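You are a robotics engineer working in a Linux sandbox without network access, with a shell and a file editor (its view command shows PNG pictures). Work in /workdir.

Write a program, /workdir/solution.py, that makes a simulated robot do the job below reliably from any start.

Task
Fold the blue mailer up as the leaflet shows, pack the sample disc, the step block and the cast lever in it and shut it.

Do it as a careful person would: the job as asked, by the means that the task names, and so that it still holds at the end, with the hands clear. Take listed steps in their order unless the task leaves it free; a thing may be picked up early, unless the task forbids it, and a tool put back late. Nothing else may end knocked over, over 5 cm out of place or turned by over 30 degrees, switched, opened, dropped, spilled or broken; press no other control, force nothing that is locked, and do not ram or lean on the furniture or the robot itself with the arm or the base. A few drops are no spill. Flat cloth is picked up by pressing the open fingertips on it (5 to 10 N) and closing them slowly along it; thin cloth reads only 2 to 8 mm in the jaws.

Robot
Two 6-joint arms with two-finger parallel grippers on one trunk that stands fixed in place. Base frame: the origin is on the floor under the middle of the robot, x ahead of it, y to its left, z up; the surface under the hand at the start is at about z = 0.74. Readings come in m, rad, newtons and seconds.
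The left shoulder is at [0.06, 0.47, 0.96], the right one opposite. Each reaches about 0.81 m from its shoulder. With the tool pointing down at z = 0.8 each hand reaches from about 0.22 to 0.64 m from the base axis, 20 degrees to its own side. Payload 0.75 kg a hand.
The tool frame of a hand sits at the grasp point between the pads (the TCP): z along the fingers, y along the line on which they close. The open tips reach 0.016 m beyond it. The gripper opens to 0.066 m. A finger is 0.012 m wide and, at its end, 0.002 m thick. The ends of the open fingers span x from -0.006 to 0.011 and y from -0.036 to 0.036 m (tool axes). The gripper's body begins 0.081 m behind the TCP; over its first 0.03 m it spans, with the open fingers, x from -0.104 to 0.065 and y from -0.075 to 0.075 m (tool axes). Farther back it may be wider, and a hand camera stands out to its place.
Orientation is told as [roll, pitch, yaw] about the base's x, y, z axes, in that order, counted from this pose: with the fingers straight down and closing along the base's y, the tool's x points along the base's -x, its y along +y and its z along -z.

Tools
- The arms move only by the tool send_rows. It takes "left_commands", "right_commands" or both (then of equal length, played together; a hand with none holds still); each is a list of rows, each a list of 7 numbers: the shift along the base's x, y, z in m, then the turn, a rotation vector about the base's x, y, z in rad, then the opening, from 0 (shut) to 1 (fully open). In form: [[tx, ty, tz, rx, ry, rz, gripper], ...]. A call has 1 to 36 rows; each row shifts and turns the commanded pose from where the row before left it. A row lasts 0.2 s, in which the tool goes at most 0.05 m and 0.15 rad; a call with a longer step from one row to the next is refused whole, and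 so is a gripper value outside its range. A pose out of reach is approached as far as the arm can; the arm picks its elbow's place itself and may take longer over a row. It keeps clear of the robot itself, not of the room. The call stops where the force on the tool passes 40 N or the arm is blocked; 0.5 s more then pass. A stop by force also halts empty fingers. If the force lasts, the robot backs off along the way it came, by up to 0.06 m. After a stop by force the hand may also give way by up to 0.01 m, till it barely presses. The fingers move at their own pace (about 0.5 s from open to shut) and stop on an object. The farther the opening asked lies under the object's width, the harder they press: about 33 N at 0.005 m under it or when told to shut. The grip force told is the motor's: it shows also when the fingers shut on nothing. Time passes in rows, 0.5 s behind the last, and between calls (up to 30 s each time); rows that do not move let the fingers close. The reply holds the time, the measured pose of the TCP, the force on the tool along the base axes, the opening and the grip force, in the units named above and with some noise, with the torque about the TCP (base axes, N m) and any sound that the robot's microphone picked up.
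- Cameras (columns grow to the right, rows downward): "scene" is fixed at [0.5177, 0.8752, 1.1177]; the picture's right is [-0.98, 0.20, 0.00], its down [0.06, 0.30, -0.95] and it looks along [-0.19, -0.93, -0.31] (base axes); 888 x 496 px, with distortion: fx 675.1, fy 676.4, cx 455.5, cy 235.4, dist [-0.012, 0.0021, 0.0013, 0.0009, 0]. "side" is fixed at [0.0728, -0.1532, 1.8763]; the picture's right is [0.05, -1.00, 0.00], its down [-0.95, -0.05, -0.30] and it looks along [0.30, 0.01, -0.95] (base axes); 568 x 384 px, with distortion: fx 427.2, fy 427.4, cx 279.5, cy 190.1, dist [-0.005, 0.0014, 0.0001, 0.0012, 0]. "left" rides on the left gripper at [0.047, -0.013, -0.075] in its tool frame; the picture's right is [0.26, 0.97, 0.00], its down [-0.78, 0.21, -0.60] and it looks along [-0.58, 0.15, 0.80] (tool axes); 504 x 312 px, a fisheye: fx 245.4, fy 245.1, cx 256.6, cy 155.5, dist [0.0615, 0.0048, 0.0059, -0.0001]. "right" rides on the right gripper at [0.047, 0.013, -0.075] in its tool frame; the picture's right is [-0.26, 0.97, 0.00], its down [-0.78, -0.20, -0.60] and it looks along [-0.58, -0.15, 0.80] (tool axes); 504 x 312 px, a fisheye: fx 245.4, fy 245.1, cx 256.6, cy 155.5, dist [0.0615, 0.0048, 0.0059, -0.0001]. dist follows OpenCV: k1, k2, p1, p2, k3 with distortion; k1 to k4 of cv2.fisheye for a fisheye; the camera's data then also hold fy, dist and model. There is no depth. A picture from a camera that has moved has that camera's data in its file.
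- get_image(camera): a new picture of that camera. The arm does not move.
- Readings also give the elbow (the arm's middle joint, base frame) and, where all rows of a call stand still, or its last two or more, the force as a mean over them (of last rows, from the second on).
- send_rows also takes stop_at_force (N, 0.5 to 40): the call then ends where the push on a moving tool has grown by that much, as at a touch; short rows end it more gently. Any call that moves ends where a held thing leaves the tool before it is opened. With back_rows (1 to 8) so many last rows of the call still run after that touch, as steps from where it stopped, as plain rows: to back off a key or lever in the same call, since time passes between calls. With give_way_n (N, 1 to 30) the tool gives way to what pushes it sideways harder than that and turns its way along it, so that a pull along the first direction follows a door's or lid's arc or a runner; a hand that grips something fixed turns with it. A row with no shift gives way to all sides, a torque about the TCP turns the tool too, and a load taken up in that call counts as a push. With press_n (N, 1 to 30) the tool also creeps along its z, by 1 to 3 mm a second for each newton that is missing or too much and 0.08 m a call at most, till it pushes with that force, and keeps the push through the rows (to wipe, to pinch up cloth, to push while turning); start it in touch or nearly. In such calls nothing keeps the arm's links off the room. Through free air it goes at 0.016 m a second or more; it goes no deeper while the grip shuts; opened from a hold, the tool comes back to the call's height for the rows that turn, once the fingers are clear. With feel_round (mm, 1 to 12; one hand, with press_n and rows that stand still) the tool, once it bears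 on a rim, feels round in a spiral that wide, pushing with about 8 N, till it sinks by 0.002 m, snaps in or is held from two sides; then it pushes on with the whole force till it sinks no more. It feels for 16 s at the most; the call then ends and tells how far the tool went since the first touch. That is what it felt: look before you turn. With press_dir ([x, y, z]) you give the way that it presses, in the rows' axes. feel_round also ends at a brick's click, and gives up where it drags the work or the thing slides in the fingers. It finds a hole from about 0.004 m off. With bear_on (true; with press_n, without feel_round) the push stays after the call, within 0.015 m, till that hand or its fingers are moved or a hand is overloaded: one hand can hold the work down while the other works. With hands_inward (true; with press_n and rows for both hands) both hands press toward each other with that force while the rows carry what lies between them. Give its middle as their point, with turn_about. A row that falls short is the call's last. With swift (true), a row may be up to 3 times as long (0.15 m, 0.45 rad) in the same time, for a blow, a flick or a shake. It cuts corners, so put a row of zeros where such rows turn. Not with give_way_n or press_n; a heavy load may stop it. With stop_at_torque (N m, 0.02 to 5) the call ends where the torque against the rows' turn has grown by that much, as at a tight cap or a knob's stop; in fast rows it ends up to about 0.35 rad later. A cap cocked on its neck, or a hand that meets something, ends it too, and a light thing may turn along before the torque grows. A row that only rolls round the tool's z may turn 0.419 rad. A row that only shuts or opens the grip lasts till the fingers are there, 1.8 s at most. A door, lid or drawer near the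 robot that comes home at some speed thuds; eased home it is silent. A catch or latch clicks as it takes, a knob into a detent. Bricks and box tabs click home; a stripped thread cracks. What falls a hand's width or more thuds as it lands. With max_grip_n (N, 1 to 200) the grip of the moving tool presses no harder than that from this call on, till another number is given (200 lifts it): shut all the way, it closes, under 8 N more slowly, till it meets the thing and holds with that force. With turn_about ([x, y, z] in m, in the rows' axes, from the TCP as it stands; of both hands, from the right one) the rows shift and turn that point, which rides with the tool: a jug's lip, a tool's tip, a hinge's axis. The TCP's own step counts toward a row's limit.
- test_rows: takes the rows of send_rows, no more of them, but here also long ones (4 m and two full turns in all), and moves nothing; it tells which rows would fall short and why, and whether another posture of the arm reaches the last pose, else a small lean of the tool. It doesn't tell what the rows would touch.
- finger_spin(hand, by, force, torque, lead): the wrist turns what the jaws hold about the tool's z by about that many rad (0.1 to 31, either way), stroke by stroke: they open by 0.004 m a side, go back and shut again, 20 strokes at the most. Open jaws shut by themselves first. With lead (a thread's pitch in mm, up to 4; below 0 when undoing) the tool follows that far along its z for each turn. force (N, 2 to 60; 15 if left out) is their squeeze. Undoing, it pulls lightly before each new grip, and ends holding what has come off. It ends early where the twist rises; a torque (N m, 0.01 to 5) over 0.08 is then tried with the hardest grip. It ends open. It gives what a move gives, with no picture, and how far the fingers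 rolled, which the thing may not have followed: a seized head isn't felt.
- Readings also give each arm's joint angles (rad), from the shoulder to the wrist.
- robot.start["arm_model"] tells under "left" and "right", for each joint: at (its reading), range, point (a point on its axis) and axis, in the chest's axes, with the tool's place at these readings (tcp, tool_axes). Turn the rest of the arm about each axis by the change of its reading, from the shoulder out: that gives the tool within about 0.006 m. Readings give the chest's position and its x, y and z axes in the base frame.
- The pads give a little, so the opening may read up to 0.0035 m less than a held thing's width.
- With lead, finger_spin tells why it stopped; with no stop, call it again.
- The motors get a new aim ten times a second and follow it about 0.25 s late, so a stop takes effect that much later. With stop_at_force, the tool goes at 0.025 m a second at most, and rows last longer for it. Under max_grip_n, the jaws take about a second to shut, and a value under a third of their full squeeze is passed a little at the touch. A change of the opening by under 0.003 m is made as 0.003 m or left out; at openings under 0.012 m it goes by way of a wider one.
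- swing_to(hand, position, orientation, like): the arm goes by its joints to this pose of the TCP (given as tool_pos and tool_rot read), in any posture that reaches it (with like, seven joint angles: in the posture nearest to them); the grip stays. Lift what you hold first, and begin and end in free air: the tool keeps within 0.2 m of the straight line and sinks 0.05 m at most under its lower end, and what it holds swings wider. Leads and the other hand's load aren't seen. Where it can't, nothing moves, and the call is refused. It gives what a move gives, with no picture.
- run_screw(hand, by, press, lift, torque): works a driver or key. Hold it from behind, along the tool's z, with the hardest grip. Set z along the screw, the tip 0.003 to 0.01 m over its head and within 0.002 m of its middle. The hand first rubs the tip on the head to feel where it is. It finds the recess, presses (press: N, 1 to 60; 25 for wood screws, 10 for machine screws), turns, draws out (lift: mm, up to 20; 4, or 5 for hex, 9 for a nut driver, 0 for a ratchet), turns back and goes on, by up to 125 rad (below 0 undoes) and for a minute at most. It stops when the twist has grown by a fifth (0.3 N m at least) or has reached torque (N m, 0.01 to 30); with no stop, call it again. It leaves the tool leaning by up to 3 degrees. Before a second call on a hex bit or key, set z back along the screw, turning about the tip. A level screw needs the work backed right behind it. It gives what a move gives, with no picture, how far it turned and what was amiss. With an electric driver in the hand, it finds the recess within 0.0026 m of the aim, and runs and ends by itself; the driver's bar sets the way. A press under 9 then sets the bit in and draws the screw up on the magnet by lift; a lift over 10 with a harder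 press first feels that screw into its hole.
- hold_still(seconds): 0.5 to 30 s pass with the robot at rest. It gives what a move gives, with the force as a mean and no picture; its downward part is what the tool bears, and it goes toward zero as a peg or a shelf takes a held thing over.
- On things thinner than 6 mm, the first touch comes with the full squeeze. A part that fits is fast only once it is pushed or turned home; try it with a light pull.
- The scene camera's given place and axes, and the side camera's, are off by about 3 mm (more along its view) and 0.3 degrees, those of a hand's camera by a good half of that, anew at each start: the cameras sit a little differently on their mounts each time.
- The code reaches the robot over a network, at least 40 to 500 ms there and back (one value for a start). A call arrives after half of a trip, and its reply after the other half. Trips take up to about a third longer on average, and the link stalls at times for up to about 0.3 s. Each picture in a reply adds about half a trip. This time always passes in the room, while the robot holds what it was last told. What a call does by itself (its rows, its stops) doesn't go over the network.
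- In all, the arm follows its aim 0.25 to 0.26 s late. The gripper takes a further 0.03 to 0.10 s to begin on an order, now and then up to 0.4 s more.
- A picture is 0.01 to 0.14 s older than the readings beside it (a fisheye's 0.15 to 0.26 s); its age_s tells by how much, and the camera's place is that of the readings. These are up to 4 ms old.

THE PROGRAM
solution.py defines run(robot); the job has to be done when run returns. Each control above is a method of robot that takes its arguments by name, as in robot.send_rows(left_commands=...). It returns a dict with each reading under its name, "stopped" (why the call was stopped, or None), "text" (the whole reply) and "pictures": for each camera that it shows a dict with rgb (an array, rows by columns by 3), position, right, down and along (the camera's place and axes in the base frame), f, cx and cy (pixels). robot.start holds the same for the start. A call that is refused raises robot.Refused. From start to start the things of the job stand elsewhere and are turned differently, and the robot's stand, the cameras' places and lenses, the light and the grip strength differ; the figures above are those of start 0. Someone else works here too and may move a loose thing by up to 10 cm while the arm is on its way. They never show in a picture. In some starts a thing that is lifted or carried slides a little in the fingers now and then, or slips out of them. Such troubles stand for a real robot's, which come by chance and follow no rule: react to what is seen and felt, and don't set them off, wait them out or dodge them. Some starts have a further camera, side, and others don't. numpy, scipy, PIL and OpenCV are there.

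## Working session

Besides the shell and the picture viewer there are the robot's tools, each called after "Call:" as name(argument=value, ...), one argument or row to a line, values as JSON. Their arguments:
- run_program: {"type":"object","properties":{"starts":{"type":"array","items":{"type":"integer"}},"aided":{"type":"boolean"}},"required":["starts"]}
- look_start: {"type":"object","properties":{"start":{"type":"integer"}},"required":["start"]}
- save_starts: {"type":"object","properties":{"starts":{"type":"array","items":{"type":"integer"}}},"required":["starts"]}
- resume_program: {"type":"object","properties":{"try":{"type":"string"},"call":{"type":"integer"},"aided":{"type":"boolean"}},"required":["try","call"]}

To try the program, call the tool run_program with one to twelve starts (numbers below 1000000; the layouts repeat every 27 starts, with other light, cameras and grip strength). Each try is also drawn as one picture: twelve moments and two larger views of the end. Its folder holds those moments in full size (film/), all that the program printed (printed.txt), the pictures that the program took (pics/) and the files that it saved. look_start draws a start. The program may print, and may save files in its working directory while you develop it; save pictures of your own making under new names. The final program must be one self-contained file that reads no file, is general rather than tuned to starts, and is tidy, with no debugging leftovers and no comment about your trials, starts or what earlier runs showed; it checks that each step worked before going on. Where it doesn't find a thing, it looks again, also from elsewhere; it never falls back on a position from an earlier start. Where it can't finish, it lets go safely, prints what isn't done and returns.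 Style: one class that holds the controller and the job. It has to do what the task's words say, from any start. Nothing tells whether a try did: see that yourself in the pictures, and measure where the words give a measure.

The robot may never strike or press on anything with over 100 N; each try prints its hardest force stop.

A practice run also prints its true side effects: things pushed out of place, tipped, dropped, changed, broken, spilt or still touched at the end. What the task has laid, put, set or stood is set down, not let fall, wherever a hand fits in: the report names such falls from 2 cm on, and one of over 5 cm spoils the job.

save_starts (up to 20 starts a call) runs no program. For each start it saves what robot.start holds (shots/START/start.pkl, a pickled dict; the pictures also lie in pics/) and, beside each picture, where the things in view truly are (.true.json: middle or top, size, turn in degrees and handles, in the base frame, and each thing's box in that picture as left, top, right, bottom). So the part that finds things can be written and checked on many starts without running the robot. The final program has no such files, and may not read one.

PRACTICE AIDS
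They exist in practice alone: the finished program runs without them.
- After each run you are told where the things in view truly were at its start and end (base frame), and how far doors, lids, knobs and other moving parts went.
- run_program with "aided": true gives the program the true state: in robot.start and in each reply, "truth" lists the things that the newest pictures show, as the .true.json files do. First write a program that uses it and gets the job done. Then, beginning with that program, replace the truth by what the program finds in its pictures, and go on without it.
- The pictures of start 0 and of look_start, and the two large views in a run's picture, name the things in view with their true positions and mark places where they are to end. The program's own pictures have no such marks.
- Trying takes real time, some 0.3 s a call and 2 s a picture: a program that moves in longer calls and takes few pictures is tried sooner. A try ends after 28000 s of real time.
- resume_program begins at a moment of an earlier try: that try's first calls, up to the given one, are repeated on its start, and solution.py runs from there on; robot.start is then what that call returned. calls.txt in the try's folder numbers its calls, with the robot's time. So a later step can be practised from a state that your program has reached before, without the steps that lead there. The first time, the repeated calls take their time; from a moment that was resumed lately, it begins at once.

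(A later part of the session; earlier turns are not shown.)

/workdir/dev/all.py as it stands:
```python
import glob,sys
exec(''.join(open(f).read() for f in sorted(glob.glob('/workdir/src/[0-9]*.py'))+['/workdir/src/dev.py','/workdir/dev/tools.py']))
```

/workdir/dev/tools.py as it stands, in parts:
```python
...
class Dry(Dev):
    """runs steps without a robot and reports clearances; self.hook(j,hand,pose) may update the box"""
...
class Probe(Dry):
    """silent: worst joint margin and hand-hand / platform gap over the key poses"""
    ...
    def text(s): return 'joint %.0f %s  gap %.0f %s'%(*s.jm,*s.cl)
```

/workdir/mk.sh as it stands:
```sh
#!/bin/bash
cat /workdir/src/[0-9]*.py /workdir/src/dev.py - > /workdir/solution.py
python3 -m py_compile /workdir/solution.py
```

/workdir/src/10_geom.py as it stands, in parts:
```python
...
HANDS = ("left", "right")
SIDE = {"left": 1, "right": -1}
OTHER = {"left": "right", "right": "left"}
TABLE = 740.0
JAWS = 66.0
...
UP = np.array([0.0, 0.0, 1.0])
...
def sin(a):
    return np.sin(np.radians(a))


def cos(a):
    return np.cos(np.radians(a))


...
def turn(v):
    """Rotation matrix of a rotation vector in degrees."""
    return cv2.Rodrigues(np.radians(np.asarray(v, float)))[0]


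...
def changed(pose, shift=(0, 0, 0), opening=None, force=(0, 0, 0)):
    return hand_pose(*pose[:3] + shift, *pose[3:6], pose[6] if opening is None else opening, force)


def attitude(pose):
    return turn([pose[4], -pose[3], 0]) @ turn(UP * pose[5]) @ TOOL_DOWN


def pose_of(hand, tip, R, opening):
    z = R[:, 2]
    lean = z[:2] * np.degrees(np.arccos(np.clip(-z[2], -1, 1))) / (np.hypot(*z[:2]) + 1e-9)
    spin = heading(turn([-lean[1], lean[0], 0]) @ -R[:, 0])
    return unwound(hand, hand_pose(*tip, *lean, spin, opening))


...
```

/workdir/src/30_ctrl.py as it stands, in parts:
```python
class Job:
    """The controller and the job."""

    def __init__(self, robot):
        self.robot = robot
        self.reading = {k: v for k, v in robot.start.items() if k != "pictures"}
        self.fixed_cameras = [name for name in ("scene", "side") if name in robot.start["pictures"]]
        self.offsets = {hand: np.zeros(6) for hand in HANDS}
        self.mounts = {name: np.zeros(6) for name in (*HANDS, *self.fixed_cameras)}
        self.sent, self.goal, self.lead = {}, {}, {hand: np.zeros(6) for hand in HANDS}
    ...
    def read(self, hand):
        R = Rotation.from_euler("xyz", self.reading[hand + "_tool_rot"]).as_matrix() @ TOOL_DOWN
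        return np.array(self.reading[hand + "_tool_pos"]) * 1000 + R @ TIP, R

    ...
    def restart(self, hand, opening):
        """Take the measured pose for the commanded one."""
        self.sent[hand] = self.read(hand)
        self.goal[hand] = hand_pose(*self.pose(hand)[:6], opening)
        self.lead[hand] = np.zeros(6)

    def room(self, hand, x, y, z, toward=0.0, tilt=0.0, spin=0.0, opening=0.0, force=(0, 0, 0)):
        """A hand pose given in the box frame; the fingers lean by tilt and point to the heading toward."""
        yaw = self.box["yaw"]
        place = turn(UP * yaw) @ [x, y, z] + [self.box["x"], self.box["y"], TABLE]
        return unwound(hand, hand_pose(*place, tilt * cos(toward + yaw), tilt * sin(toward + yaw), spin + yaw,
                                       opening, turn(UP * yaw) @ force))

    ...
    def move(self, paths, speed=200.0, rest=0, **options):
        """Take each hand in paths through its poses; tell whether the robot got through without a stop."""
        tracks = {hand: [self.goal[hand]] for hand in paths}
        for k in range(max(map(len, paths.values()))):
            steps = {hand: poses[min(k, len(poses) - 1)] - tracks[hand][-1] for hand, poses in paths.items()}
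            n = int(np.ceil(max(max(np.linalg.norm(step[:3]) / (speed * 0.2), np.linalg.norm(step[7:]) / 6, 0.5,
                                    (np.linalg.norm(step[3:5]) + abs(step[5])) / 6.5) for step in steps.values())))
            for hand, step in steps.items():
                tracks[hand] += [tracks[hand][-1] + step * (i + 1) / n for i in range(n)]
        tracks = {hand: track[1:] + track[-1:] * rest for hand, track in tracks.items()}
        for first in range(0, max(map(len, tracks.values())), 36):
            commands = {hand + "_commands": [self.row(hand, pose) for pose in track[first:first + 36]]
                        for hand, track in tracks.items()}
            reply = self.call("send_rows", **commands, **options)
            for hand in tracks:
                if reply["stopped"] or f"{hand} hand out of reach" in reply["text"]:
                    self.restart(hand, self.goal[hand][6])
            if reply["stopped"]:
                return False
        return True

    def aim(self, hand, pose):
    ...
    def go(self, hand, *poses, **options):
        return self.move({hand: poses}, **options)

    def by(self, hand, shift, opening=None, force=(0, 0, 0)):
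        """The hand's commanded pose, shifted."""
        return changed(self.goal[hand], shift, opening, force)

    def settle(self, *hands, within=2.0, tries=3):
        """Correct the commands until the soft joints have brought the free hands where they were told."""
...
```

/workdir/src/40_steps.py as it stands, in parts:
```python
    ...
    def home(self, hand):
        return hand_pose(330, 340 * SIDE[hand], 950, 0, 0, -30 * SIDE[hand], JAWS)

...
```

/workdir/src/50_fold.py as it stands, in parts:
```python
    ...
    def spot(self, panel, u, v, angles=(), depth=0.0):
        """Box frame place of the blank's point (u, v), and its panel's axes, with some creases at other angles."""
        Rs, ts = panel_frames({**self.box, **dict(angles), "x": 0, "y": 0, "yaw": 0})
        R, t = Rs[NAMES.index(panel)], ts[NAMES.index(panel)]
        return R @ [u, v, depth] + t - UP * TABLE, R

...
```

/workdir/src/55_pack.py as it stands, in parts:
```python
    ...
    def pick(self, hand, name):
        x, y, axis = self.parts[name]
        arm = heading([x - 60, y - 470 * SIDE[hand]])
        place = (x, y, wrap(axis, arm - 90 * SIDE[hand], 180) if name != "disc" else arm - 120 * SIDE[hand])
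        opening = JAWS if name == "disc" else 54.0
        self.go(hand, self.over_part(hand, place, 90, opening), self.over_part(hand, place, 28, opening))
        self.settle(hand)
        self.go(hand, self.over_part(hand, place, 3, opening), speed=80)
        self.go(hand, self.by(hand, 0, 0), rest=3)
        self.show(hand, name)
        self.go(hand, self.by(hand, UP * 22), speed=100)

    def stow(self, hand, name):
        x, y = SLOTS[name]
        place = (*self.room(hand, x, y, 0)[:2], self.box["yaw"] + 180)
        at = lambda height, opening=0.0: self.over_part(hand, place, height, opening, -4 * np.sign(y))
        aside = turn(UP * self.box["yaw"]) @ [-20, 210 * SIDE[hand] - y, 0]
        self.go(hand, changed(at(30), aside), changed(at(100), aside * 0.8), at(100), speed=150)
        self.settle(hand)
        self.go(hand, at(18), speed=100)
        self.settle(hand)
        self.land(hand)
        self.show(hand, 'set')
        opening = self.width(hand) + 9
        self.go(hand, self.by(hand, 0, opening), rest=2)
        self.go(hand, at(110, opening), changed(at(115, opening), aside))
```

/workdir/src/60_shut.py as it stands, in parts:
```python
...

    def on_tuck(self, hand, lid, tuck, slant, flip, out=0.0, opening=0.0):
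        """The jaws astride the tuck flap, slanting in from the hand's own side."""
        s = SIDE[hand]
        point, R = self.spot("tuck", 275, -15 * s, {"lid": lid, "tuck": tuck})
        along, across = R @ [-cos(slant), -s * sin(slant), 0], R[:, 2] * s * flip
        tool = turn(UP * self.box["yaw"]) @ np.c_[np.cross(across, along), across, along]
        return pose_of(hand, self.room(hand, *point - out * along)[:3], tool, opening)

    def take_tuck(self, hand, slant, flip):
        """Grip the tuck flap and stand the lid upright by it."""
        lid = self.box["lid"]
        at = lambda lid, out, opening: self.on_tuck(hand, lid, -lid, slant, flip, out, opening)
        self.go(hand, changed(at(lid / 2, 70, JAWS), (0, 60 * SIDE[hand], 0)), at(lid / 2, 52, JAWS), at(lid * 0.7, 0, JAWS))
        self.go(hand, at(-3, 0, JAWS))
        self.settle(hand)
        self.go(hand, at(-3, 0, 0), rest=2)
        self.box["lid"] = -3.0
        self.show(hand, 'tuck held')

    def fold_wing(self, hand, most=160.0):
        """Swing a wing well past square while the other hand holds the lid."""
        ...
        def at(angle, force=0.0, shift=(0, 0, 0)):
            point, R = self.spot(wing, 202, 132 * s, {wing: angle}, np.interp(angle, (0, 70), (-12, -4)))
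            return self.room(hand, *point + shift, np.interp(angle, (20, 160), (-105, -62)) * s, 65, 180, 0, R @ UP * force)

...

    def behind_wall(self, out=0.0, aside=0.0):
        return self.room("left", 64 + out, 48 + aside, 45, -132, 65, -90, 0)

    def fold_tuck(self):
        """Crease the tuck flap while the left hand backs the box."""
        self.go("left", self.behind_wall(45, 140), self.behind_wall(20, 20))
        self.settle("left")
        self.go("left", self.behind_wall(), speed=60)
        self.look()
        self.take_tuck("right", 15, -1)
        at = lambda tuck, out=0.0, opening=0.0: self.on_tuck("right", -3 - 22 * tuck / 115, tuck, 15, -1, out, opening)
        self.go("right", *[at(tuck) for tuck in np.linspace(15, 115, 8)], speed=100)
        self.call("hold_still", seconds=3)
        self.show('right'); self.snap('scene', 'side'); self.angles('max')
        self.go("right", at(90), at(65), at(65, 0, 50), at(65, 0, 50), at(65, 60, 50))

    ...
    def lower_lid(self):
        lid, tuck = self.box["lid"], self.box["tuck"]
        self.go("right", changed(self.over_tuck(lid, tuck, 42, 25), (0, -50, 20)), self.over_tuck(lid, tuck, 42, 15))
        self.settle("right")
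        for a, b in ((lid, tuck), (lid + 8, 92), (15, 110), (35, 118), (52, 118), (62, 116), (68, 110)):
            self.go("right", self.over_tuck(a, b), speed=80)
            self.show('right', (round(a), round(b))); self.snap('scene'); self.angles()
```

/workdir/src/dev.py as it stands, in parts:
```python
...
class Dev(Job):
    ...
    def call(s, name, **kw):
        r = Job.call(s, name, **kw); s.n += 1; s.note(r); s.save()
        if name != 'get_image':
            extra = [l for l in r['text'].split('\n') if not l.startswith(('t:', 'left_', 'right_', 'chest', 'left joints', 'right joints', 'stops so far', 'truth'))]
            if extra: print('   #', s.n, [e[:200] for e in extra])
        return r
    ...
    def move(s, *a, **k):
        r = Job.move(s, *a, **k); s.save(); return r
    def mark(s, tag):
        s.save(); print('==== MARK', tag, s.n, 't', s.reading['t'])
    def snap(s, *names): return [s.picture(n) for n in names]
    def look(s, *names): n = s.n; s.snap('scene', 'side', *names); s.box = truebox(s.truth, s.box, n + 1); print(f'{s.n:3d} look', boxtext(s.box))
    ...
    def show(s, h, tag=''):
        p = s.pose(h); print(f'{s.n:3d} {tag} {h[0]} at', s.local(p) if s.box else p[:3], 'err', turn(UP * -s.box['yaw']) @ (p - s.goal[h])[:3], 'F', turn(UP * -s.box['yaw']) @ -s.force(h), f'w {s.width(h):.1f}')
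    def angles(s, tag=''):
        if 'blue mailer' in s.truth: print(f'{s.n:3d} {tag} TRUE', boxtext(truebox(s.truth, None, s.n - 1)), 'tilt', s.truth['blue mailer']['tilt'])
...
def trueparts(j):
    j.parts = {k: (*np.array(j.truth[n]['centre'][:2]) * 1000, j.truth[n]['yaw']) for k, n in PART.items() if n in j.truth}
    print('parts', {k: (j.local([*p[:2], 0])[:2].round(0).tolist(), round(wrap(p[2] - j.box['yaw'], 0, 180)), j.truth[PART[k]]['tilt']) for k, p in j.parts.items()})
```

Call:
resume_program(
  try="065_start20",
  call=357,
  aided=true,
)

```text
start 20: the program ran to its end; ended at 888 s after 151 calls; force stops 0; side effects: labbox front is still touched; labbox lid is still touched; labbox right side is still touched; labbox left side is still touched; labbox flap is still touched; lab lever was dropped, not set down; picture: runs/066_start20/film.png
truly, at the start (base frame, m): blue mailer middle [0.325, 0.051, 0.741], turned -93.0 degrees; sample disc middle [0.596, 0.25, 0.748], turned -76.0 degrees; blue mailer inside top [0.329, 0.051, 0.743], turned -93.0 degrees; step block middle [0.46, 0.274, 0.748], turned 102.0 degrees; cast lever middle [0.391, -0.224, 0.748], turned -147.0 degrees; blue mailer left inner wall middle [0.335, 0.259, 0.741], turned to 0.0 degrees (shut 90.0, open 0.0); blue mailer left wall top middle [0.333, 0.221, 0.741], turned to 0.0 degrees (shut 90.0, open 0.0); blue mailer left back ear middle [0.425, 0.168, 0.741], turned to 0.0 degrees (shut 90.0, open 0.0); blue mailer left outer wall middle [0.331, 0.184, 0.741], turned to 0.0 degrees (shut 90.0, open 0.0); blue mailer left lid wing middle [0.521, 0.154, 0.741], turned to 0.0 degrees (shut 90.0, open 0.0); blue mailer right outer wall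 middle [0.318, -0.082, 0.741], turned to 0.0 degrees (shut 90.0, open 0.0); blue mailer right front ear middle [0.224, -0.067, 0.741], turned to -0.0 degrees (shut 90.0, open 0.0); blue mailer right wall top middle [0.316, -0.12, 0.741], turned to 0.0 degrees (shut 90.0, open 0.0); blue mailer right inner wall middle [0.314, -0.157, 0.741], turned to 0.0 degrees (shut 90.0, open 0.0); blue mailer left front ear middle [0.236, 0.178, 0.741], turned to -0.0 degrees (shut 90.0, open 0.0); blue mailer right back ear middle [0.413, -0.076, 0.741], turned to 0.0 degrees (shut 90.0, open 0.0)
truly, at the end (base frame, m): blue mailer middle [0.237, -0.098, 0.742], turned -90.0 degrees; sample disc middle [0.204, -0.103, 0.751], turned -125.0 degrees; blue mailer inside top [0.241, -0.098, 0.744], turned -90.0 degrees; step block middle [0.486, 0.261, 0.748], turned 75.0 degrees; cast lever middle [0.271, -0.245, 0.748], turned 29.0 degrees; blue mailer lid middle [0.26, -0.098, 0.859], turned to 35.6 degrees (shut 90.0, open 0.0); blue mailer back wall middle [0.298, -0.098, 0.777], turned to 91.1 degrees (shut 90.0, open 0.0); blue mailer tuck flap middle [0.255, -0.098, 0.909], turned to -123.1 degrees (shut 90.0, open 0.0); blue mailer left inner wall middle [0.237, -0.007, 0.777], turned to 93.3 degrees (shut 90.0, open 0.0); blue mailer left wall top middle [0.237, -0.003, 0.811], turned to 86.1 degrees (shut 90.0, open 0.0); blue mailer left outer wall middle [0.237, 0.0, 0.777], turned to 89.6 degrees (shut 90.0, open 0.0); blue mailer front wall middle [0.176, -0.098, 0.776], turned to 90.4 degrees (shut 90.0, open 0.0); blue mailer left lid wing middle [0.258, 0.014, 0.858], turned to 7.2 degrees (shut 90.0, open 0.0); blue mailer right wall top middle [0.237, -0.193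, 0.811], turned to 95.1 degrees (shut 90.0, open 0.0); blue mailer right lid wing middle [0.254, -0.21, 0.855], turned to 16.0 degrees (shut 90.0, open 0.0); blue mailer right inner wall middle [0.237, -0.19, 0.776], turned to 84.7 degrees (shut 90.0, open 0.0)
truly, parts that move: blue mailer left inner wall turns from 90 (shut) to 0 (open) degrees: 0 at the start, 0 to 98.6 on the way, 93.3 at the end; blue mailer left wall top turns from 90 (shut) to 0 (open) degrees: 0 at the start, 0 to 86.1 on the way, 86.1 at the end; blue mailer left back ear turns from 90 (shut) to 0 (open) degrees: 0 at the start, 0 to 89.9 on the way, 89.6 at the end; blue mailer left outer wall turns from 90 (shut) to 0 (open) degrees: 0 at the start, 0 to 90.2 on the way, 89.6 at the end; blue mailer left lid wing turns from 90 (shut) to 0 (open) degrees: 0 at the start, -3.8 to 28.6 on the way, 7.2 at the end; blue mailer right outer wall turns from 90 (shut) to 0 (open) degrees: 0 at the start, 0 to 90.3 on the way, 89.7 at the end; blue mailer right front ear turns from 90 (shut) to 0 (open) degrees: -0 at the start, -0 to 89.8 on the way, 89.6 at the end; blue mailer right wall top turns from 90 (shut) to 0 (open) degrees: 0 at the start, 0 to 95.3 on the way, 95.1 at the end
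[ 78.   51.1 142.9] err [ 4.9  4.7 -0.7] F [ 0.2 -1.6 -0.8] w 0.0
464  r at [ 67.7  13.2 217.9] err [-1.6 -0.6  3.2] F [-0.7 -1.2  1. ] w 0.0
465 max TRUE (237,-106,0.0) front=90 back=91 lid=-14 LO=90 LT=84 LI=96 LBE=90 LFE=90 LW=25 RW=35 tilt 0
471 look (237,-106,0.0) front=90 back=91 lid=-19 LO=90 LT=84 LI=96 LBE=90 LFE=90 LW=18 RO=90 RT=81 RI=99 RBE=90 RFE=90 RW=35
==== MARK lw 471 t 832.4
476 look (237,-107,0.0) front=90 back=91 lid=-18 LO=90 LT=84 LI=96 LBE=90 LFE=90 LW=19 RO=90 RT=81 RI=99 RBE=90 RFE=90 RW=35
482 tuck held r at [ 59.7  15.9 211.1] err [-5.1  0.9 -3.7] F [-0.6 -2.   0.6] w 0.0
484  r at [ 80.7  17.9 179.3] err [-4.3  2.9 -0.1] F [ 1.1  1.  -1.1] w 0.0
486 max TRUE (237,-105,0.0) front=90 back=91 lid=-13 tuck=-32 LO=90 LT=84 LI=95 LBE=90 LFE=90 LW=18 RI=99 RBE=90 RW=35 tilt 0
489 look (237,-105,0.0) front=90 back=91 lid=-14 tuck=-32 LO=90 LT=84 LI=95 LBE=90 LFE=90 LW=18 RO=90 RT=81 RI=99 RBE=90 RFE=90 RW=35
==== MARK tuck 489 t 863.7
495 (-14, -32) r at [151.6  27.3 213.9] err [ 2.1 -2.7 -1. ] F [-2.5 -2.4  0.2] w 64.8
496  TRUE (243,-104,4.0) front=90 back=91 lid=-16 tuck=-32 LO=90 LT=84 LI=95 LBE=90 LFE=90 LW=19 RBE=90 tilt 0
497 (-6, 92) r at [ 68.1  26.4 196.1] err [ 4.  -3.6  2.8] F [-2.9 -2.3 -0.2] w 64.8
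498  TRUE (243,-105,3.0) front=90 back=91 lid=-4 tuck=-27 LO=90 LT=84 LI=95 LBE=90 LFE=90 LW=18 RW=35 tilt 0
499 (15, 110) r at [ 36.   25.4 170.2] err [ 7.8 -4.6  6.4] F [-0.7  0.8 -6.2] w 64.8
500  TRUE (240,-106,2.0) front=90 back=91 lid=10 tuck=-42 LO=90 LT=84 LI=95 LBE=90 LFE=90 LW=18 RW=35 tilt 0
501 (35, 118) r at [ 20.7  22.  140.9] err [15.7 -8.   8.2] F [-4.1  4.3 -8.4] w 64.8
502  TRUE (239,-104,2.0) back=91 lid=26 tuck=-78 LO=90 LT=84 LI=95 LBE=90 LFE=90 LW=16 RT=94 RW=32 tilt 0
503 (52, 118) r at [ 10.1  21.1 110.4] err [19.4 -8.9  6.3] F [-4.3  6.  -3.6] w 65.6
504  TRUE (245,-100,0.0) front=90 back=91 lid=29 tuck=-120 LO=90 LT=84 LI=95 LBE=90 LW=13 RT=95 RW=27 tilt 8
505 (62, 116) r at [13.9 21.4 97.8] err [28.8 -8.6 12.1] F [-8.5  5.1 -7.6] w 66.0
506  TRUE (241,-98,0.0) front=90 back=91 lid=32 tuck=-123 LO=90 LT=85 LI=94 LBE=90 LW=10 RT=95 RW=22 tilt 4
   # 507 ["right hand out of reach, approached as far as the arm can: row 1 (row 1: the arm would meet the robot's body; short by 0.004 m and 0.0 rad)"]
507 (68, 110) r at [13.9 21.9 91.2] err [0. 0. 0.] F [-12.4   0.7  -8.1] w 66.0
508  TRUE (237,-98,0.0) front=90 back=91 lid=35 tuck=-123 LO=90 LT=86 LI=93 LBE=90 LW=7 RT=95 RW=17 tilt 1
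==== MARK low 508 t 887.5
```

```bash
cd /workdir; head -42 runs/066_start20/printed.txt | cut -c1-220 | sed 's/front=90 //; s/LO=90 LT=8. LI=9. LBE=90 LFE=90//; s/RO=90 RT=8. RI=9. RBE=90 RFE=90//'
```

```text
resumed; hands differ by [ 0.1 -0.2  0.3] [-0.2 -0.1  0.1]
363 look (330,-52,12.0) back=88 lid=-19  
parts {'disc': ([327.0, 419.0], -88, 0), 'block': ([371.0, 322.0], 88, 0), 'lever': ([-37.0, -350.0], 20, 0)}
==== MARK at C 363 t 608.5
369 disc l at [328.4 418.8   7.1] err [ 1.1 -0.3  4.1] F [ 2.5 -0.3 -2.4] w 48.6
377 set l at [-14.7   0.2  10.8] err [0. 0. 0.] F [ 0.4 -2.3 -7.6] w 48.6
382 look (330,-52,12.0) back=88 lid=-19  
parts {'disc': ([-13.0, -2.0], 49, 0), 'block': ([371.0, 322.0], 88, 0), 'lever': ([-37.0, -350.0], 20, 0)}
388 block l at [372.  324.2  -1.5] err [ 0.9  2.3 -4.5] F [ 6.  -4.1  0.7] w 29.2
   # 390 ['stopped in row 9 (left hand): the held thing left the tool; the commanded pose is now the measured one']
   # 397 ['the left wrist leant on something, up to 5 N']
   # 398 ['the left wrist leant on something, up to 7 N']
   # 399 ['the left wrist leant on something, up to 9 N']
   # 400 ['the left wrist leant on something, up to 9 N']
   # 401 ['the left wrist leant on something, up to 11 N']
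   # 402 ['the left wrist leant on something, up to 12 N']
402 set l at [20.5 45.6  5.8] err [0. 0. 0.] F [ 0.3 -2.1 -3.1] w 0.0
   # 403 ['the left wrist leant on something, up to 12 N']
   # 404 ['the left wrist leant on something, up to 10 N']
407 look (279,-221,30.0) back=91 lid=-20  
parts {'disc': ([-9.0, 5.0], 48, 0), 'block': ([420.0, 314.0], 45, 0), 'lever': ([-14.0, -201.0], 2, 0)}
412 lever r at [ -10.9 -200.     4.8] err [3.4 0.8 1.8] F [-0.4  1.5 -4.4] w 30.6
   # 414 ['right hand out of reach, approached as far as the arm can: row 28 (row 28: joint 6 at its end (1 is at the shoulder); short by 0.003 m and 0.052 rad)']
   # 416 ['stopped in row 2 (right hand): the held thing left the tool; the commanded pose is now the measured one']
   # 417 ['stopped in row 1 (right hand): the held thing left the tool; the commanded pose is now the measured one']
425 set r at [ 10.1 -35.3  71.7] err [0. 0. 0.] F [-0.7 -0.  -2. ] w 0.0
   # 427 ['right hand out of reach, approached as far as the arm can: row 5 (row 5: joint 6 at its end (1 is at the shoulder); short by 0.019 m and 0.0 rad)']
430 look (260,-78,-6.0) back=91 lid=-21   RW=35
parts {'disc': ([-36.0, -6.0], 56, 0), 'block': ([189.0, 361.0], 81, 0), 'lever': ([28.0, -165.0], 35, 0)}
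==== MARK packed 430 t 714.5
436 tuck held l at [ 65.7 -14.7 214.9] err [0.6 0.3 0.1] F [-4.   3.1  0. ] w 0.0
438 look (260,-78,-6.0) back=89 lid=-23   RW=35
443 right wing r at [ 79.1 -50.3 143.7] err [ 6.2 -3.9  0.1] F [ 0.2  1.6 -0.9] w 0.0
443  l at [ 64.5 -15.1 220.7] err [-0.6 -0.1  5.9] F [-1.2  1.7  0.4] w 0.0
444 max TRUE (239,-24,0.0) back=90 lid=-17  RW=47 tilt 0
450 look (238,-24,-1.0) back=89 lid=-23   RW=35
==== MARK rw 450 t 772.3
455 tuck held r at [ 69.5  14.  214. ] err [-0.5 -1.  -0.6] F [-3.3 -2.5  0.6] w 0.0
457 look (239,-24,0.0) back=89 lid=-23   RW=35
464 left wing l at [ 78.   51.1 142.9] err [ 4.9  4.7 -0.7] F [ 0.2 -1.6 -0.8] w 0.0
464  r at [ 67.7  13.2 217.9] err [-1.6 -0.6  3.2] F [-0.7 -1.2  1. ] w 0.0
465 max TRUE (237,-106,0.0) back=91 lid=-14  LW=25 RW=35 tilt 0
```

View /workdir/runs/066_start20/film.png

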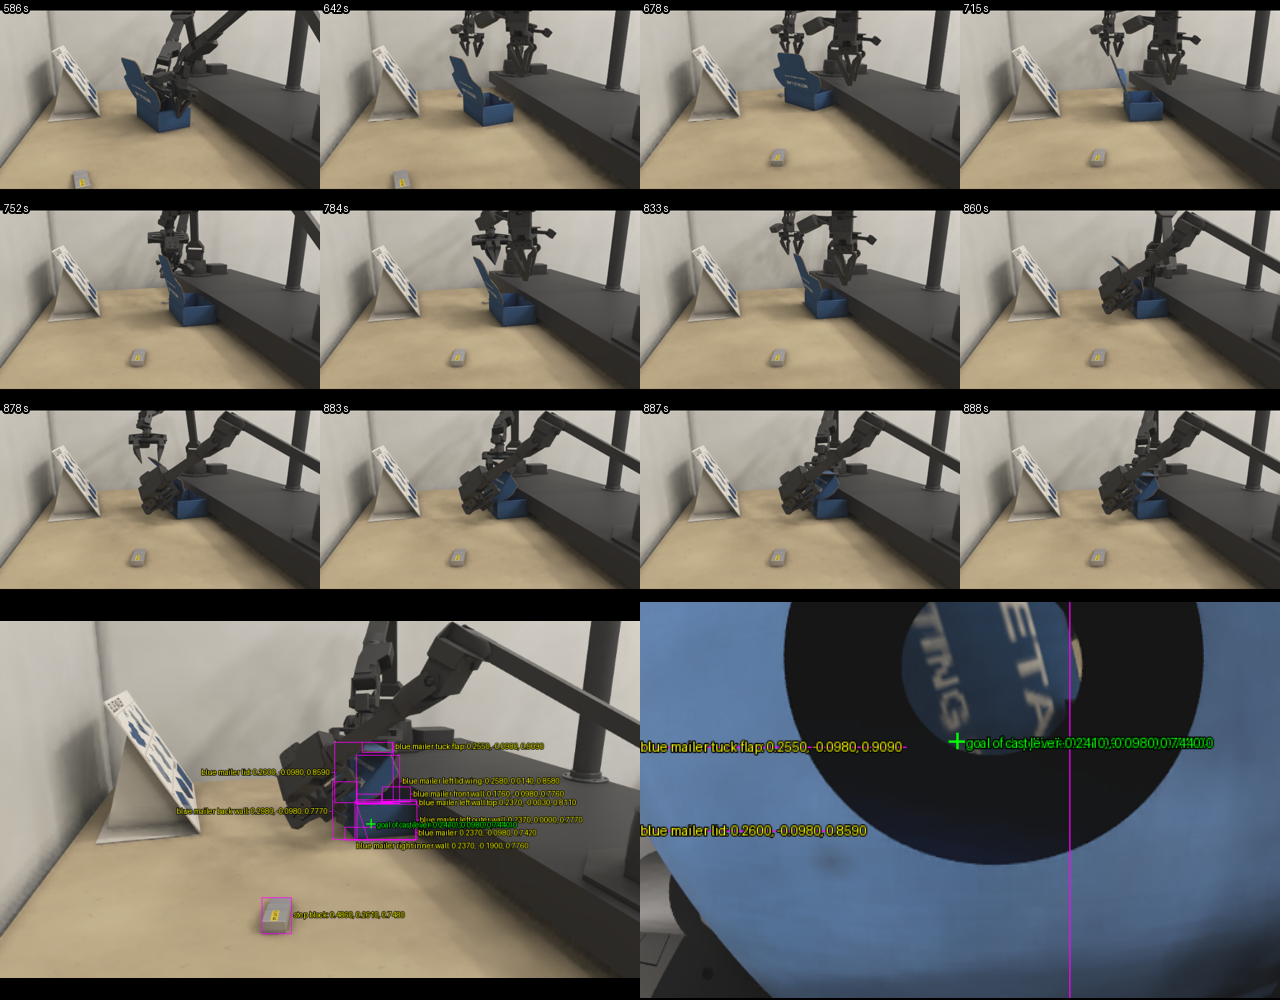

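```bash
cd /workdir; python3 - <<'EOF'
import re
p='src/30_ctrl.py'; s=open(p).read()
s=s.replace('''class Job:
''','''class Trouble(Exception):
    """A step did not go as planned."""


class Job:
''',1)
s=s.replace('''        """Take each hand in paths through its poses; tell whether the robot got through without a stop."""''','''        """Take each hand in paths through its poses."""''')
s=s.replace('''            if reply["stopped"]:
                return False
        return True
''','''            if reply["stopped"]:
                raise Trouble(reply["stopped"])
''')
open(p,'w').write(s)
p='src/55_pack.py'; s=open(p).read()
s=s.replace('arm - 90 * SIDE[hand], 180)','arm - 75 * SIDE[hand], 180)')
s=s.replace('''        self.go(hand, changed(at(30), aside), changed(at(100), aside * 0.8), at(100), speed=150)
        self.settle(hand)
        self.go(hand, at(18), speed=100)
''','''        self.go(hand, changed(at(25), aside), speed=150)
        self.settle(hand)
        self.go(hand, changed(at(96), aside * 0.85), at(96), at(20), speed=150)
''')
open(p,'w').write(s)
p='src/60_shut.py'; s=open(p).read()
s=s.replace('''changed(at(lid / 2, 70, JAWS), (0, 60 * SIDE[hand], 0)), at(lid / 2, 52, JAWS), at(lid * 0.7, 0, JAWS))
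        self.go(hand, at(-3, 0, JAWS))''','''changed(at(lid, 45, JAWS), (0, 90 * SIDE[hand], 0)), at(lid, 48, JAWS), at(lid, 20, JAWS))
        self.show(hand, 'astride')
        self.go(hand, at(lid / 2, 5, JAWS), at(-3, 0, JAWS))''')
open(p,'w').write(s)
EOF
./mk.sh <<'EOF'
def run(robot):
    j=Dev(robot,('066_start20',382)); trueparts(j)
    for h,n in (('left','block'),('right','lever')):
        for k in range(3):
            try:
                j.pick(h,n); j.stow(h,n); ok=True
            except Trouble as e:
                print('trouble',e); j.show(h); ok=False; j.go(h,j.by(h,UP*(TABLE+120-j.goal[h][2]),40))
            j.go(h,j.home(h)); j.restart(h,JAWS); j.look(); trueparts(j)
            if ok: break
    j.mark('packed')
    j.fold_wing('right'); j.look(); j.mark('rw')
EOF
cat > /workdir/p.sh <<'EOF'
#!/bin/bash
# compact print of the newest run
d=$(ls -d /workdir/runs/[0-9]* | tail -${2:-1} | head -1); echo $d
cut -c1-240 $d/printed.txt | sed -E 's/LO=90 LT=8. LI=9.( LBE=90)?( LFE=90)?/L+/; s/RO=90 RT=8. RI=9.( RBE=90)?( RFE=90)?/R+/; s/ tilt 0$//' | tail -${1:-60}
EOF
chmod +x p.sh
```

```text
(no output)
```

Call:
resume_program(
  try="066_start20",
  call=382,
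  aided=true,
)

```text
start 20: the program ran to its end; ended at 809 s after 89 calls; force stops 0; side effects: none; picture: runs/067_start20/film.png
truly, at the start (base frame, m): blue mailer middle [0.325, 0.051, 0.741], turned -93.0 degrees; sample disc middle [0.596, 0.25, 0.748], turned -76.0 degrees; blue mailer inside top [0.329, 0.051, 0.743], turned -93.0 degrees; step block middle [0.46, 0.274, 0.748], turned 102.0 degrees; cast lever middle [0.391, -0.224, 0.748], turned -147.0 degrees; blue mailer left inner wall middle [0.335, 0.259, 0.741], turned to 0.0 degrees (shut 90.0, open 0.0); blue mailer left wall top middle [0.333, 0.221, 0.741], turned to 0.0 degrees (shut 90.0, open 0.0); blue mailer left back ear middle [0.425, 0.168, 0.741], turned to 0.0 degrees (shut 90.0, open 0.0); blue mailer left outer wall middle [0.331, 0.184, 0.741], turned to 0.0 degrees (shut 90.0, open 0.0); blue mailer left lid wing middle [0.521, 0.154, 0.741], turned to 0.0 degrees (shut 90.0, open 0.0); blue mailer right outer wall middle [0.318, -0.082, 0.741], turned to 0.0 degrees (shut 90.0, open 0.0); blue mailer right front ear middle [0.224, -0.067, 0.741], turned to -0.0 degrees (shut 90.0, open 0.0); blue mailer right wall top middle [0.316, -0.12, 0.741], turned to 0.0 degrees (shut 90.0, open 0.0); blue mailer right inner wall middle [0.314, -0.157, 0.741], turned to 0.0 degrees (shut 90.0, open 0.0); blue mailer left front ear middle [0.236, 0.178, 0.741], turned to -0.0 degrees (shut 90.0, open 0.0); blue mailer right back ear middle [0.413, -0.076, 0.741], turned to 0.0 degrees (shut 90.0, open 0.0)
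truly, at the end (base frame, m): blue mailer middle [0.332, -0.04, 0.741], turned -80.0 degrees; sample disc middle [0.321, -0.051, 0.751], turned -121.0 degrees; blue mailer inside top [0.336, -0.039, 0.743], turned -80.0 degrees; step block middle [0.339, 0.003, 0.751], turned 12.0 degrees; cast lever middle [0.408, -0.223, 0.748], turned 5.0 degrees; blue mailer right lid wing middle [0.398, -0.115, 0.875], turned to 91.6 degrees (shut 90.0, open 0.0); blue mailer right wall top middle [0.349, -0.133, 0.811], turned to 80.6 degrees (shut 90.0, open 0.0); blue mailer left lid wing middle [0.386, 0.085, 0.869], turned to 1.2 degrees (shut 90.0, open 0.0); blue mailer right outer wall middle [0.35, -0.137, 0.776], turned to 89.7 degrees (shut 90.0, open 0.0); blue mailer right inner wall middle [0.348, -0.13, 0.778], turned to 98.7 degrees (shut 90.0, open 0.0); blue mailer right back ear middle [0.382, -0.127, 0.774], turned to 89.6 degrees (shut 90.0, open 0.0); blue mailer left wall top middle [0.315, 0.054, 0.811], turned to 82.4 degrees (shut 90.0, open 0.0); blue mailer tuck flap middle [0.429, -0.022, 0.956], turned to 1.4 degrees (shut 90.0, open 0.0); blue mailer lid middle [0.407, -0.026, 0.868], turned to -15.5 degrees (shut 90.0, open 0.0); blue mailer left outer wall middle [0.314, 0.057, 0.776], turned to 89.6 degrees (shut 90.0, open 0.0); blue mailer left inner wall middle [0.316, 0.05, 0.777], turned to 96.9 degrees (shut 90.0, open 0.0)
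truly, parts that move: blue mailer left inner wall turns from 90 (shut) to 0 (open) degrees: 0 at the start, 0 to 98.2 on the way, 96.9 at the end; blue mailer left wall top turns from 90 (shut) to 0 (open) degrees: 0 at the start, 0 to 82.4 on the way, 82.4 at the end; blue mailer left back ear turns from 90 (shut) to 0 (open) degrees: 0 at the start, 0 to 89.6 on the way, 89.6 at the end; blue mailer left outer wall turns from 90 (shut) to 0 (open) degrees: 0 at the start, 0 to 90 on the way, 89.6 at the end; blue mailer left lid wing turns from 90 (shut) to 0 (open) degrees: 0 at the start, 0 to 1.3 on the way, 1.2 at the end; blue mailer right outer wall turns from 90 (shut) to 0 (open) degrees: 0 at the start, 0 to 89.7 on the way, 89.7 at the end; blue mailer right front ear turns from 90 (shut) to 0 (open) degrees: -0 at the start, -0 to 89.6 on the way, 89.6 at the end; blue mailer right wall top turns from 90 (shut) to 0 (open) degrees: 0 at the start, 0 to 80.6 on the way, 80.6 at the end
front=90 back=88 lid=-19 LO=90 LT=82 LI=99 LBE=90 LFE=90 RO=90 RT=80 RI=99 RBE=90 RFE=90
parts {'disc': ([-12.0, -9.0], 48, 0), 'block': ([15.0, 41.0], 1, 0), 'lever': ([-37.0, -350.0], 20, 0)}
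411 lever r at [ -36.3 -349.1    3.7] err [0.3 0.9 0.7] F [ 1.8  0.5 -3.7] w 30.2
   # 413 ['stopped in row 1 (right hand): the held thing left the tool; the commanded pose is now the measured one']
trouble stopped in row 1 (right hand): the held thing left the tool; the commanded pose is now the measured one
413  r at [ -37.1 -347.3   25.3] err [0. 0. 0.] F [ 0.  -0.3  2.4] w 0.0
417 look (330,-52,12.0) front=90 back=88 lid=-19 LO=90 LT=82 LI=99 LBE=90 LFE=90 RO=90 RT=80 RI=99 RBE=90 RFE=90
parts {'disc': ([-12.0, -9.0], 48, 0), 'block': ([15.0, 41.0], 1, 0), 'lever': ([-35.0, -347.0], 15, 0)}
421 lever r at [ -34.2 -347.3    3.5] err [0.7 0.  0.5] F [-0.4  0.7 -2.3] w 30.2
   # 423 ['stopped in row 28 (right hand): the held thing left the tool; the commanded pose is now the measured one']
trouble stopped in row 28 (right hand): the held thing left the tool; the commanded pose is now the measured one
423  r at [ -17.  -211.5   24. ] err [0. 0. 0.] F [ 1.8  1.2 -1.1] w 0.0
427 look (330,-52,12.0) front=90 back=88 lid=-19 LO=90 LT=82 LI=99 LBE=90 LFE=90 RO=90 RT=80 RI=99 RBE=90 RFE=90
parts {'disc': ([-12.0, -9.0], 48, 0), 'block': ([15.0, 41.0], 1, 0), 'lever': ([-21.0, -208.0], -7, 0)}
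431 lever r at [ -22.7 -207.4    3.1] err [-2.   0.8  0.1] F [ 1.2 -0.3 -1.2] w 0.0
444 set r at [  5.8 -50.7   4.9] err [0. 0. 0.] F [ 3.6  1.8 -9.4] w 0.0
449 look (331,-49,12.0) front=90 back=88 lid=-20 LO=90 LT=82 LI=99 LBE=90 LFE=90 RO=90 RT=80 RI=99 RBE=90 RFE=90
parts {'disc': ([-12.0, -10.0], 49, 0), 'block': ([15.0, 41.0], 1, 0), 'lever': ([39.0, -186.0], -7, 0)}
==== MARK packed 449 t 747.7
450 astride l at [107.8  -3.3 216.9] err [ 0.3  1.7 -7.3] F [ 2.4 -4.7  0.5] w 65.6
455 tuck held l at [ 73.6 -15.8 215.2] err [ 0.3 -0.8  0.7] F [-3.   3.9 -0.5] w 2.0
457 look (331,-49,12.0) front=90 back=91 lid=-7 tuck=4 LO=90 LT=82 LI=99 LBE=90 LFE=90 RO=90 RT=81 RI=99 RBE=90 RFE=90
464 right wing r at [ 55.9 -53.6 146.8] err [ 7.1 -7.2  3.4] F [ 2.8  2.6 -2.7] w 0.0
464  l at [ 80.8 -10.7 218. ] err [7.5 4.3 3.5] F [-2.  -1.4  1.7] w 2.0
465 max TRUE (331,-36,12.0) front=90 back=90 lid=-8 tuck=6 RO=90 RT=81 RI=99 RBE=90 RFE=90 RW=155 tilt 2
471 look (332,-40,10.0) front=90 back=91 lid=-16 LO=90 LT=82 LI=99 LBE=90 LFE=90 RO=90 RT=81 RI=99 RBE=90 RFE=90 RW=92
==== MARK rw 471 t 807.9
```

```bash
cd /workdir; ./mk.sh <<'EOF'
def run(robot):
    j=Dev(robot,('067_start20',471))
    j.fold_wing('left'); j.look(); j.mark('lw')
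    j.fold_tuck(); j.look(); j.mark('tuck')
EOF
```

```text
(no output)
```

Call:
resume_program(
  try="067_start20",
  call=471,
  aided=true,
)

```text
start 20: the program ran to its end; ended at 914 s after 42 calls; force stops 0; side effects: labbox back is still touched; picture: runs/068_start20/film.png
truly, at the start (base frame, m): blue mailer middle [0.325, 0.051, 0.741], turned -93.0 degrees; sample disc middle [0.596, 0.25, 0.748], turned -76.0 degrees; blue mailer inside top [0.329, 0.051, 0.743], turned -93.0 degrees; step block middle [0.46, 0.274, 0.748], turned 102.0 degrees; cast lever middle [0.391, -0.224, 0.748], turned -147.0 degrees; blue mailer left inner wall middle [0.335, 0.259, 0.741], turned to 0.0 degrees (shut 90.0, open 0.0); blue mailer left wall top middle [0.333, 0.221, 0.741], turned to 0.0 degrees (shut 90.0, open 0.0); blue mailer left back ear middle [0.425, 0.168, 0.741], turned to 0.0 degrees (shut 90.0, open 0.0); blue mailer left outer wall middle [0.331, 0.184, 0.741], turned to 0.0 degrees (shut 90.0, open 0.0); blue mailer left lid wing middle [0.521, 0.154, 0.741], turned to 0.0 degrees (shut 90.0, open 0.0); blue mailer right outer wall middle [0.318, -0.082, 0.741], turned to 0.0 degrees (shut 90.0, open 0.0); blue mailer right front ear middle [0.224, -0.067, 0.741], turned to -0.0 degrees (shut 90.0, open 0.0); blue mailer right wall top middle [0.316, -0.12, 0.741], turned to 0.0 degrees (shut 90.0, open 0.0); blue mailer right inner wall middle [0.314, -0.157, 0.741], turned to 0.0 degrees (shut 90.0, open 0.0); blue mailer left front ear middle [0.236, 0.178, 0.741], turned to -0.0 degrees (shut 90.0, open 0.0); blue mailer right back ear middle [0.413, -0.076, 0.741], turned to 0.0 degrees (shut 90.0,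 open 0.0)
truly, at the end (base frame, m): blue mailer middle [0.318, -0.004, 0.741], turned -76.0 degrees; sample disc middle [0.306, -0.069, 0.751], turned -115.0 degrees; blue mailer inside top [0.322, -0.003, 0.743], turned -76.0 degrees; step block middle [0.321, 0.031, 0.751], turned 15.0 degrees; cast lever middle [0.305, -0.211, 0.748], turned 32.0 degrees; blue mailer back wall middle [0.378, 0.011, 0.776], turned to 89.7 degrees (shut 90.0, open 0.0); blue mailer tuck flap middle [0.384, 0.012, 0.947], turned to 62.8 degrees (shut 90.0, open 0.0); blue mailer left wall top middle [0.295, 0.088, 0.811], turned to 82.7 degrees (shut 90.0, open 0.0); blue mailer lid middle [0.392, 0.014, 0.869], turned to -13.6 degrees (shut 90.0, open 0.0); blue mailer left lid wing middle [0.347, 0.096, 0.875], turned to 81.7 degrees (shut 90.0, open 0.0); blue mailer left inner wall middle [0.296, 0.085, 0.777], turned to 96.7 degrees (shut 90.0, open 0.0); blue mailer left outer wall middle [0.295, 0.091, 0.776], turned to 89.6 degrees (shut 90.0, open 0.0); blue mailer left front ear middle [0.263, 0.08, 0.775], turned to 89.6 degrees (shut 90.0, open 0.0); blue mailer front wall middle [0.259, -0.019, 0.776], turned to 90.1 degrees (shut 90.0, open 0.0); blue mailer right back ear middle [0.375, -0.088, 0.775], turned to 89.6 degrees (shut 90.0, open 0.0); blue mailer right inner wall middle [0.341, -0.093, 0.778], turned to 98.6 degrees (shut 90.0, open 0.0)
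truly, parts that move: blue mailer left inner wall turns from 90 (shut) to 0 (open) degrees: 0 at the start, 0 to 97.1 on the way, 96.7 at the end; blue mailer left wall top turns from 90 (shut) to 0 (open) degrees: 0 at the start, 0 to 82.7 on the way, 82.7 at the end; blue mailer left back ear turns from 90 (shut) to 0 (open) degrees: 0 at the start, 0 to 0 on the way, 0 at the end; blue mailer left outer wall turns from 90 (shut) to 0 (open) degrees: 0 at the start, 0 to 89.7 on the way, 89.6 at the end; blue mailer left lid wing turns from 90 (shut) to 0 (open) degrees: 0 at the start, 0 to 137.9 on the way, 81.7 at the end; blue mailer right outer wall turns from 90 (shut) to 0 (open) degrees: 0 at the start, 0 to 89.7 on the way, 89.7 at the end; blue mailer right front ear turns from 90 (shut) to 0 (open) degrees: -0 at the start, -0 to 89.6 on the way, 89.6 at the end; blue mailer right wall top turns from 90 (shut) to 0 (open) degrees: 0 at the start, 0 to 80.7 on the way, 80.7 at the end
resumed; hands differ by [0.8 1.  4.2] [ 2.2 32.9  2.9]
472 astride r at [ 95.   40.6 233.7] err [ 5.1 35.6  5.4] F [ 0.3  1.4 -0.5] w 66.0
477 tuck held r at [ 63.7  16.7 215.7] err [-0.7  1.7  0.9] F [-3.8 -2.9  0.2] w 2.0
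479 look (308,-1,10.0) front=90 back=91 lid=-10 tuck=9 LO=90 LT=83 LI=99 LBE=90 LFE=90 RO=90 RT=81 RI=99 RBE=90 RFE=90 RW=40
   # 486 ['left hand out of reach, approached as far as the arm can: row 2 (row 2: joint 4 at its end (1 is at the shoulder); short by 0.003 m and 0.052 rad)']
487 left wing l at [ 51.4  56.8 140.7] err [ 0.7 -0.8  1. ] F [ 1.3 -2.9 -0.2] w 0.0
487  r at [ 85.2 -32.9 219.1] err [ 4.  -5.3  4.3] F [-1.4  1.6  0.7] w 2.0
488 max TRUE (320,-10,10.0) front=90 back=91 lid=-9 tuck=8 LO=90 LT=83 LI=97 LW=138 RT=81 RBE=90 RW=40 tilt 1
494 look (317,-4,14.0) front=90 back=91 lid=-17 LO=90 LT=83 LI=97 LBE=90 LFE=90 LW=82 RO=90 RT=81 RI=99 RBE=90 RFE=90 RW=40
==== MARK lw 494 t 880.7
500 look (317,-4,14.0) front=90 back=91 lid=-17 LO=90 LT=83 LI=97 LBE=90 LFE=90 LW=82 RO=90 RT=81 RI=99 RBE=90 RFE=90 RW=40
   # 501 ['right hand out of reach, approached as far as the arm can: row 16 (row 16: the arm is stretched; short by 0.007 m and 0.0 rad)']
501 astride r at [ 83.1 -28.5 260.3] err [0. 0. 0.] F [ 2.3  1.3 -0.3] w 65.4
506 tuck held r at [ 64.1  15.2 213. ] err [-0.3  0.2 -1.8] F [ 1.3 -0.2 -0.3] w 2.0
508  r at [ 82.3  18.2 185. ] err [-2.4  3.2  5.5] F [ 2.9  2.2 -1.9] w 2.0
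510 max TRUE (320,-3,15.0) front=90 back=90 lid=-19 tuck=109 LO=90 LT=83 LI=97 LW=82 RT=81 RI=99 RBE=90 RW=40 tilt 0
513 look (318,-4,14.0) front=90 back=90 lid=-14 tuck=63 LO=90 LT=83 LI=97 LBE=90 LFE=90 LW=82 RO=90 RT=81 RI=99 RBE=90 RFE=90 RW=40
==== MARK tuck 513 t 913.0
```

```bash
cd /workdir; python3 - <<'EOF'
p='src/60_shut.py'; s=open(p).read()
a=s.index('    def on_tuck'); b=s.index('    def behind_wall')
s=s[:a]+'''    def on_tuck(self, hand, lid, tuck, slant, flip, aside=0.0, opening=0.0):
        """The jaws astride the tuck flap, slanting in from the hand's own side."""
        s = SIDE[hand]
        point, R = self.spot("tuck", 275, (aside - 15) * s, {"lid": lid, "tuck": tuck})
        along, across = R @ [-cos(slant), -s * sin(slant), 0], R[:, 2] * s * flip
        tool = turn(UP * self.box["yaw"]) @ np.c_[np.cross(across, along), across, along]
        return pose_of(hand, self.room(hand, *point)[:3], tool, opening)

    def take_tuck(self, hand, slant, flip):
        """Grip the tuck flap and stand the lid upright by it."""
        lid = 0.9 * self.box["lid"]
        at = lambda lid, aside, opening: self.on_tuck(hand, lid, -lid, slant, flip, aside, opening)
        self.go(hand, at(lid, 190, JAWS), at(lid, 125, JAWS))
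        self.settle(hand, within=5)
        self.go(hand, at(lid, 70, JAWS), at(-3, 0, JAWS))
        self.settle(hand)
        self.go(hand, at(-3, 0, 0), rest=2)
        self.box["lid"] = -3.0
        self.show(hand, 'tuck held')

    def fold_wing(self, hand, gap=12.0):
        """Fold a wing flat on the lid between the jaws, while the other hand holds the lid."""
        s, holder, wing = SIDE[hand], OTHER[hand], f"{hand} wing"

        def at(angle, force=0.0, shift=(0, 0, 0), behind=12.0):
            point, R = self.spot(wing, 203, 131 * s, {wing: angle}, np.interp(angle, (0, 70), (-10, -2)))
            rear = self.spot("lid", 203, 0)[0][0] + behind
            opening = np.clip(rear - point[0], 0, JAWS)
            return self.room(hand, *point + shift + [opening / 2, 0, 0], np.interp(angle, (0, 70), (-102, -90)) * s, 68,
                             self.P * s, opening, R @ UP * force)

        self.take_tuck(holder, 30, 1)
        self.look()
        start = min(self.box[wing], 0) - 8
        self.go(hand, at(start, 0, (25, 90 * s, 30)), at(start, 0, (15, 5 * s, 0)))
        self.settle(hand)
        self.go(hand, *[at(angle, 2) for angle in np.linspace(start + 10, 145, 10)], speed=100)
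        self.show(hand, wing); self.show(holder); self.snap('scene'); self.angles('145')
        self.go(hand, changed(at(168, 0, behind=2), 0, gap), rest=2)
        self.call("hold_still", seconds=3)
        self.show(hand, wing); self.show(holder); self.snap('scene'); self.angles('max')
        self.go(hand, *[at(angle) for angle in (140, 110, 85)], at(85, 0, (0, 40 * s, 10)), at(85, 0, (0, 110 * s, 40)))
        self.go(holder, *[self.on_tuck(holder, -3, 3, 30, 1, aside, JAWS) for aside in (0, 0, 190)])
        self.move({hand: [self.home(hand)], holder: [self.home(holder)]})

'''+s[b:]
s=s.replace("at = lambda tuck, out=0.0, opening=0.0: self.on_tuck(\"right\", -3 - 22 * tuck / 115, tuck, 15, -1, out, opening)","at = lambda tuck, aside=0.0, opening=0.0: self.on_tuck(\"right\", -3 - 22 * tuck / 115, tuck, 15, -1, aside, opening)")
s=s.replace('at(65, 0, 50), at(65, 0, 50), at(65, 60, 50))','at(65, 0, 50), at(65, 0, 50))\n        self.go("right", self.by("right", -60 * attitude(self.goal["right"])[:, 2]))')
open(p,'w').write(s)
EOF
cat > /tmp/a.py <<'EOF'
exec(open('/workdir/dev/all.py').read())
B=dict(front=90,back=89,lid=-19,LO=90,RO=90,LT=82,RT=82,LI=98,RI=98,LBE=90,RBE=90,LFE=90,RFE=90)
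for P in (-90,90):
  for h in HANDS:
    j=Probe(330,-50,12,**B); j.P=P; j.fold_wing(h); print(P,h,j.text())
j=Dry(330,-50,12,**B); j.P=-90; j.lim=8; j.fold_wing('right')
EOF
python3 /tmp/a.py
```

```text
-90 left joint 19 lp  gap 30 
-90 right joint 18 lR  gap 30 
90 left joint 19 lp  gap 30 
90 right joint 18 lR  gap 30 
l [100 175 209]  
l [100 110 209]  
l [100  55 209]  
l [ 71 -15 215]  f/tuck:-9
l [ 71 -15 215]  
r [ 109 -219  172]  
r [  99 -134  142]  
r [  78 -131  142]  f/RW:1
r [  71 -131  143]  f/RW:3
r [  64 -127  144]  
r [  58 -119  145]  
r [  54 -108  145]  
r [ 52 -96 146]  
r [ 52 -84 146]  
r [ 53 -72 146]  
r [ 56 -61 145]  rail/RW:7
r [ 60 -52 145]  rail/RW:1
r [ 63 -45 143]  f/lid:-1 f/tuck:3 f/RW:-0 rail/RW:-2 fish/RW:4
r [ 59 -55 145]  rail/RW:2
r [ 53 -74 146]  
r [ 52 -93 146]  
r [  52 -133  156]  
r [  52 -203  186]  
l [ 71 -15 215]  
l [ 71 175 215]  
r [ -60 -284  210]  
l [ 81 381 210]  
```

```bash
cd /workdir; sed -i 's/self.P \* s, opening/-90 * s, opening/' src/60_shut.py; ./mk.sh <<'EOF'
def run(robot):
    j=Dev(robot,('066_start20',382))
    j.fold_wing('right'); j.look(); j.mark('rw')
    j.fold_wing('left'); j.look(); j.mark('lw')
    j.fold_tuck(); j.look(); j.mark('tuck')
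    if min(j.box['left wing'],j.box['right wing'])>84 and j.box['tuck']>50: j.lower_lid(); j.mark('low')
EOF
```

```text
(no output)
```

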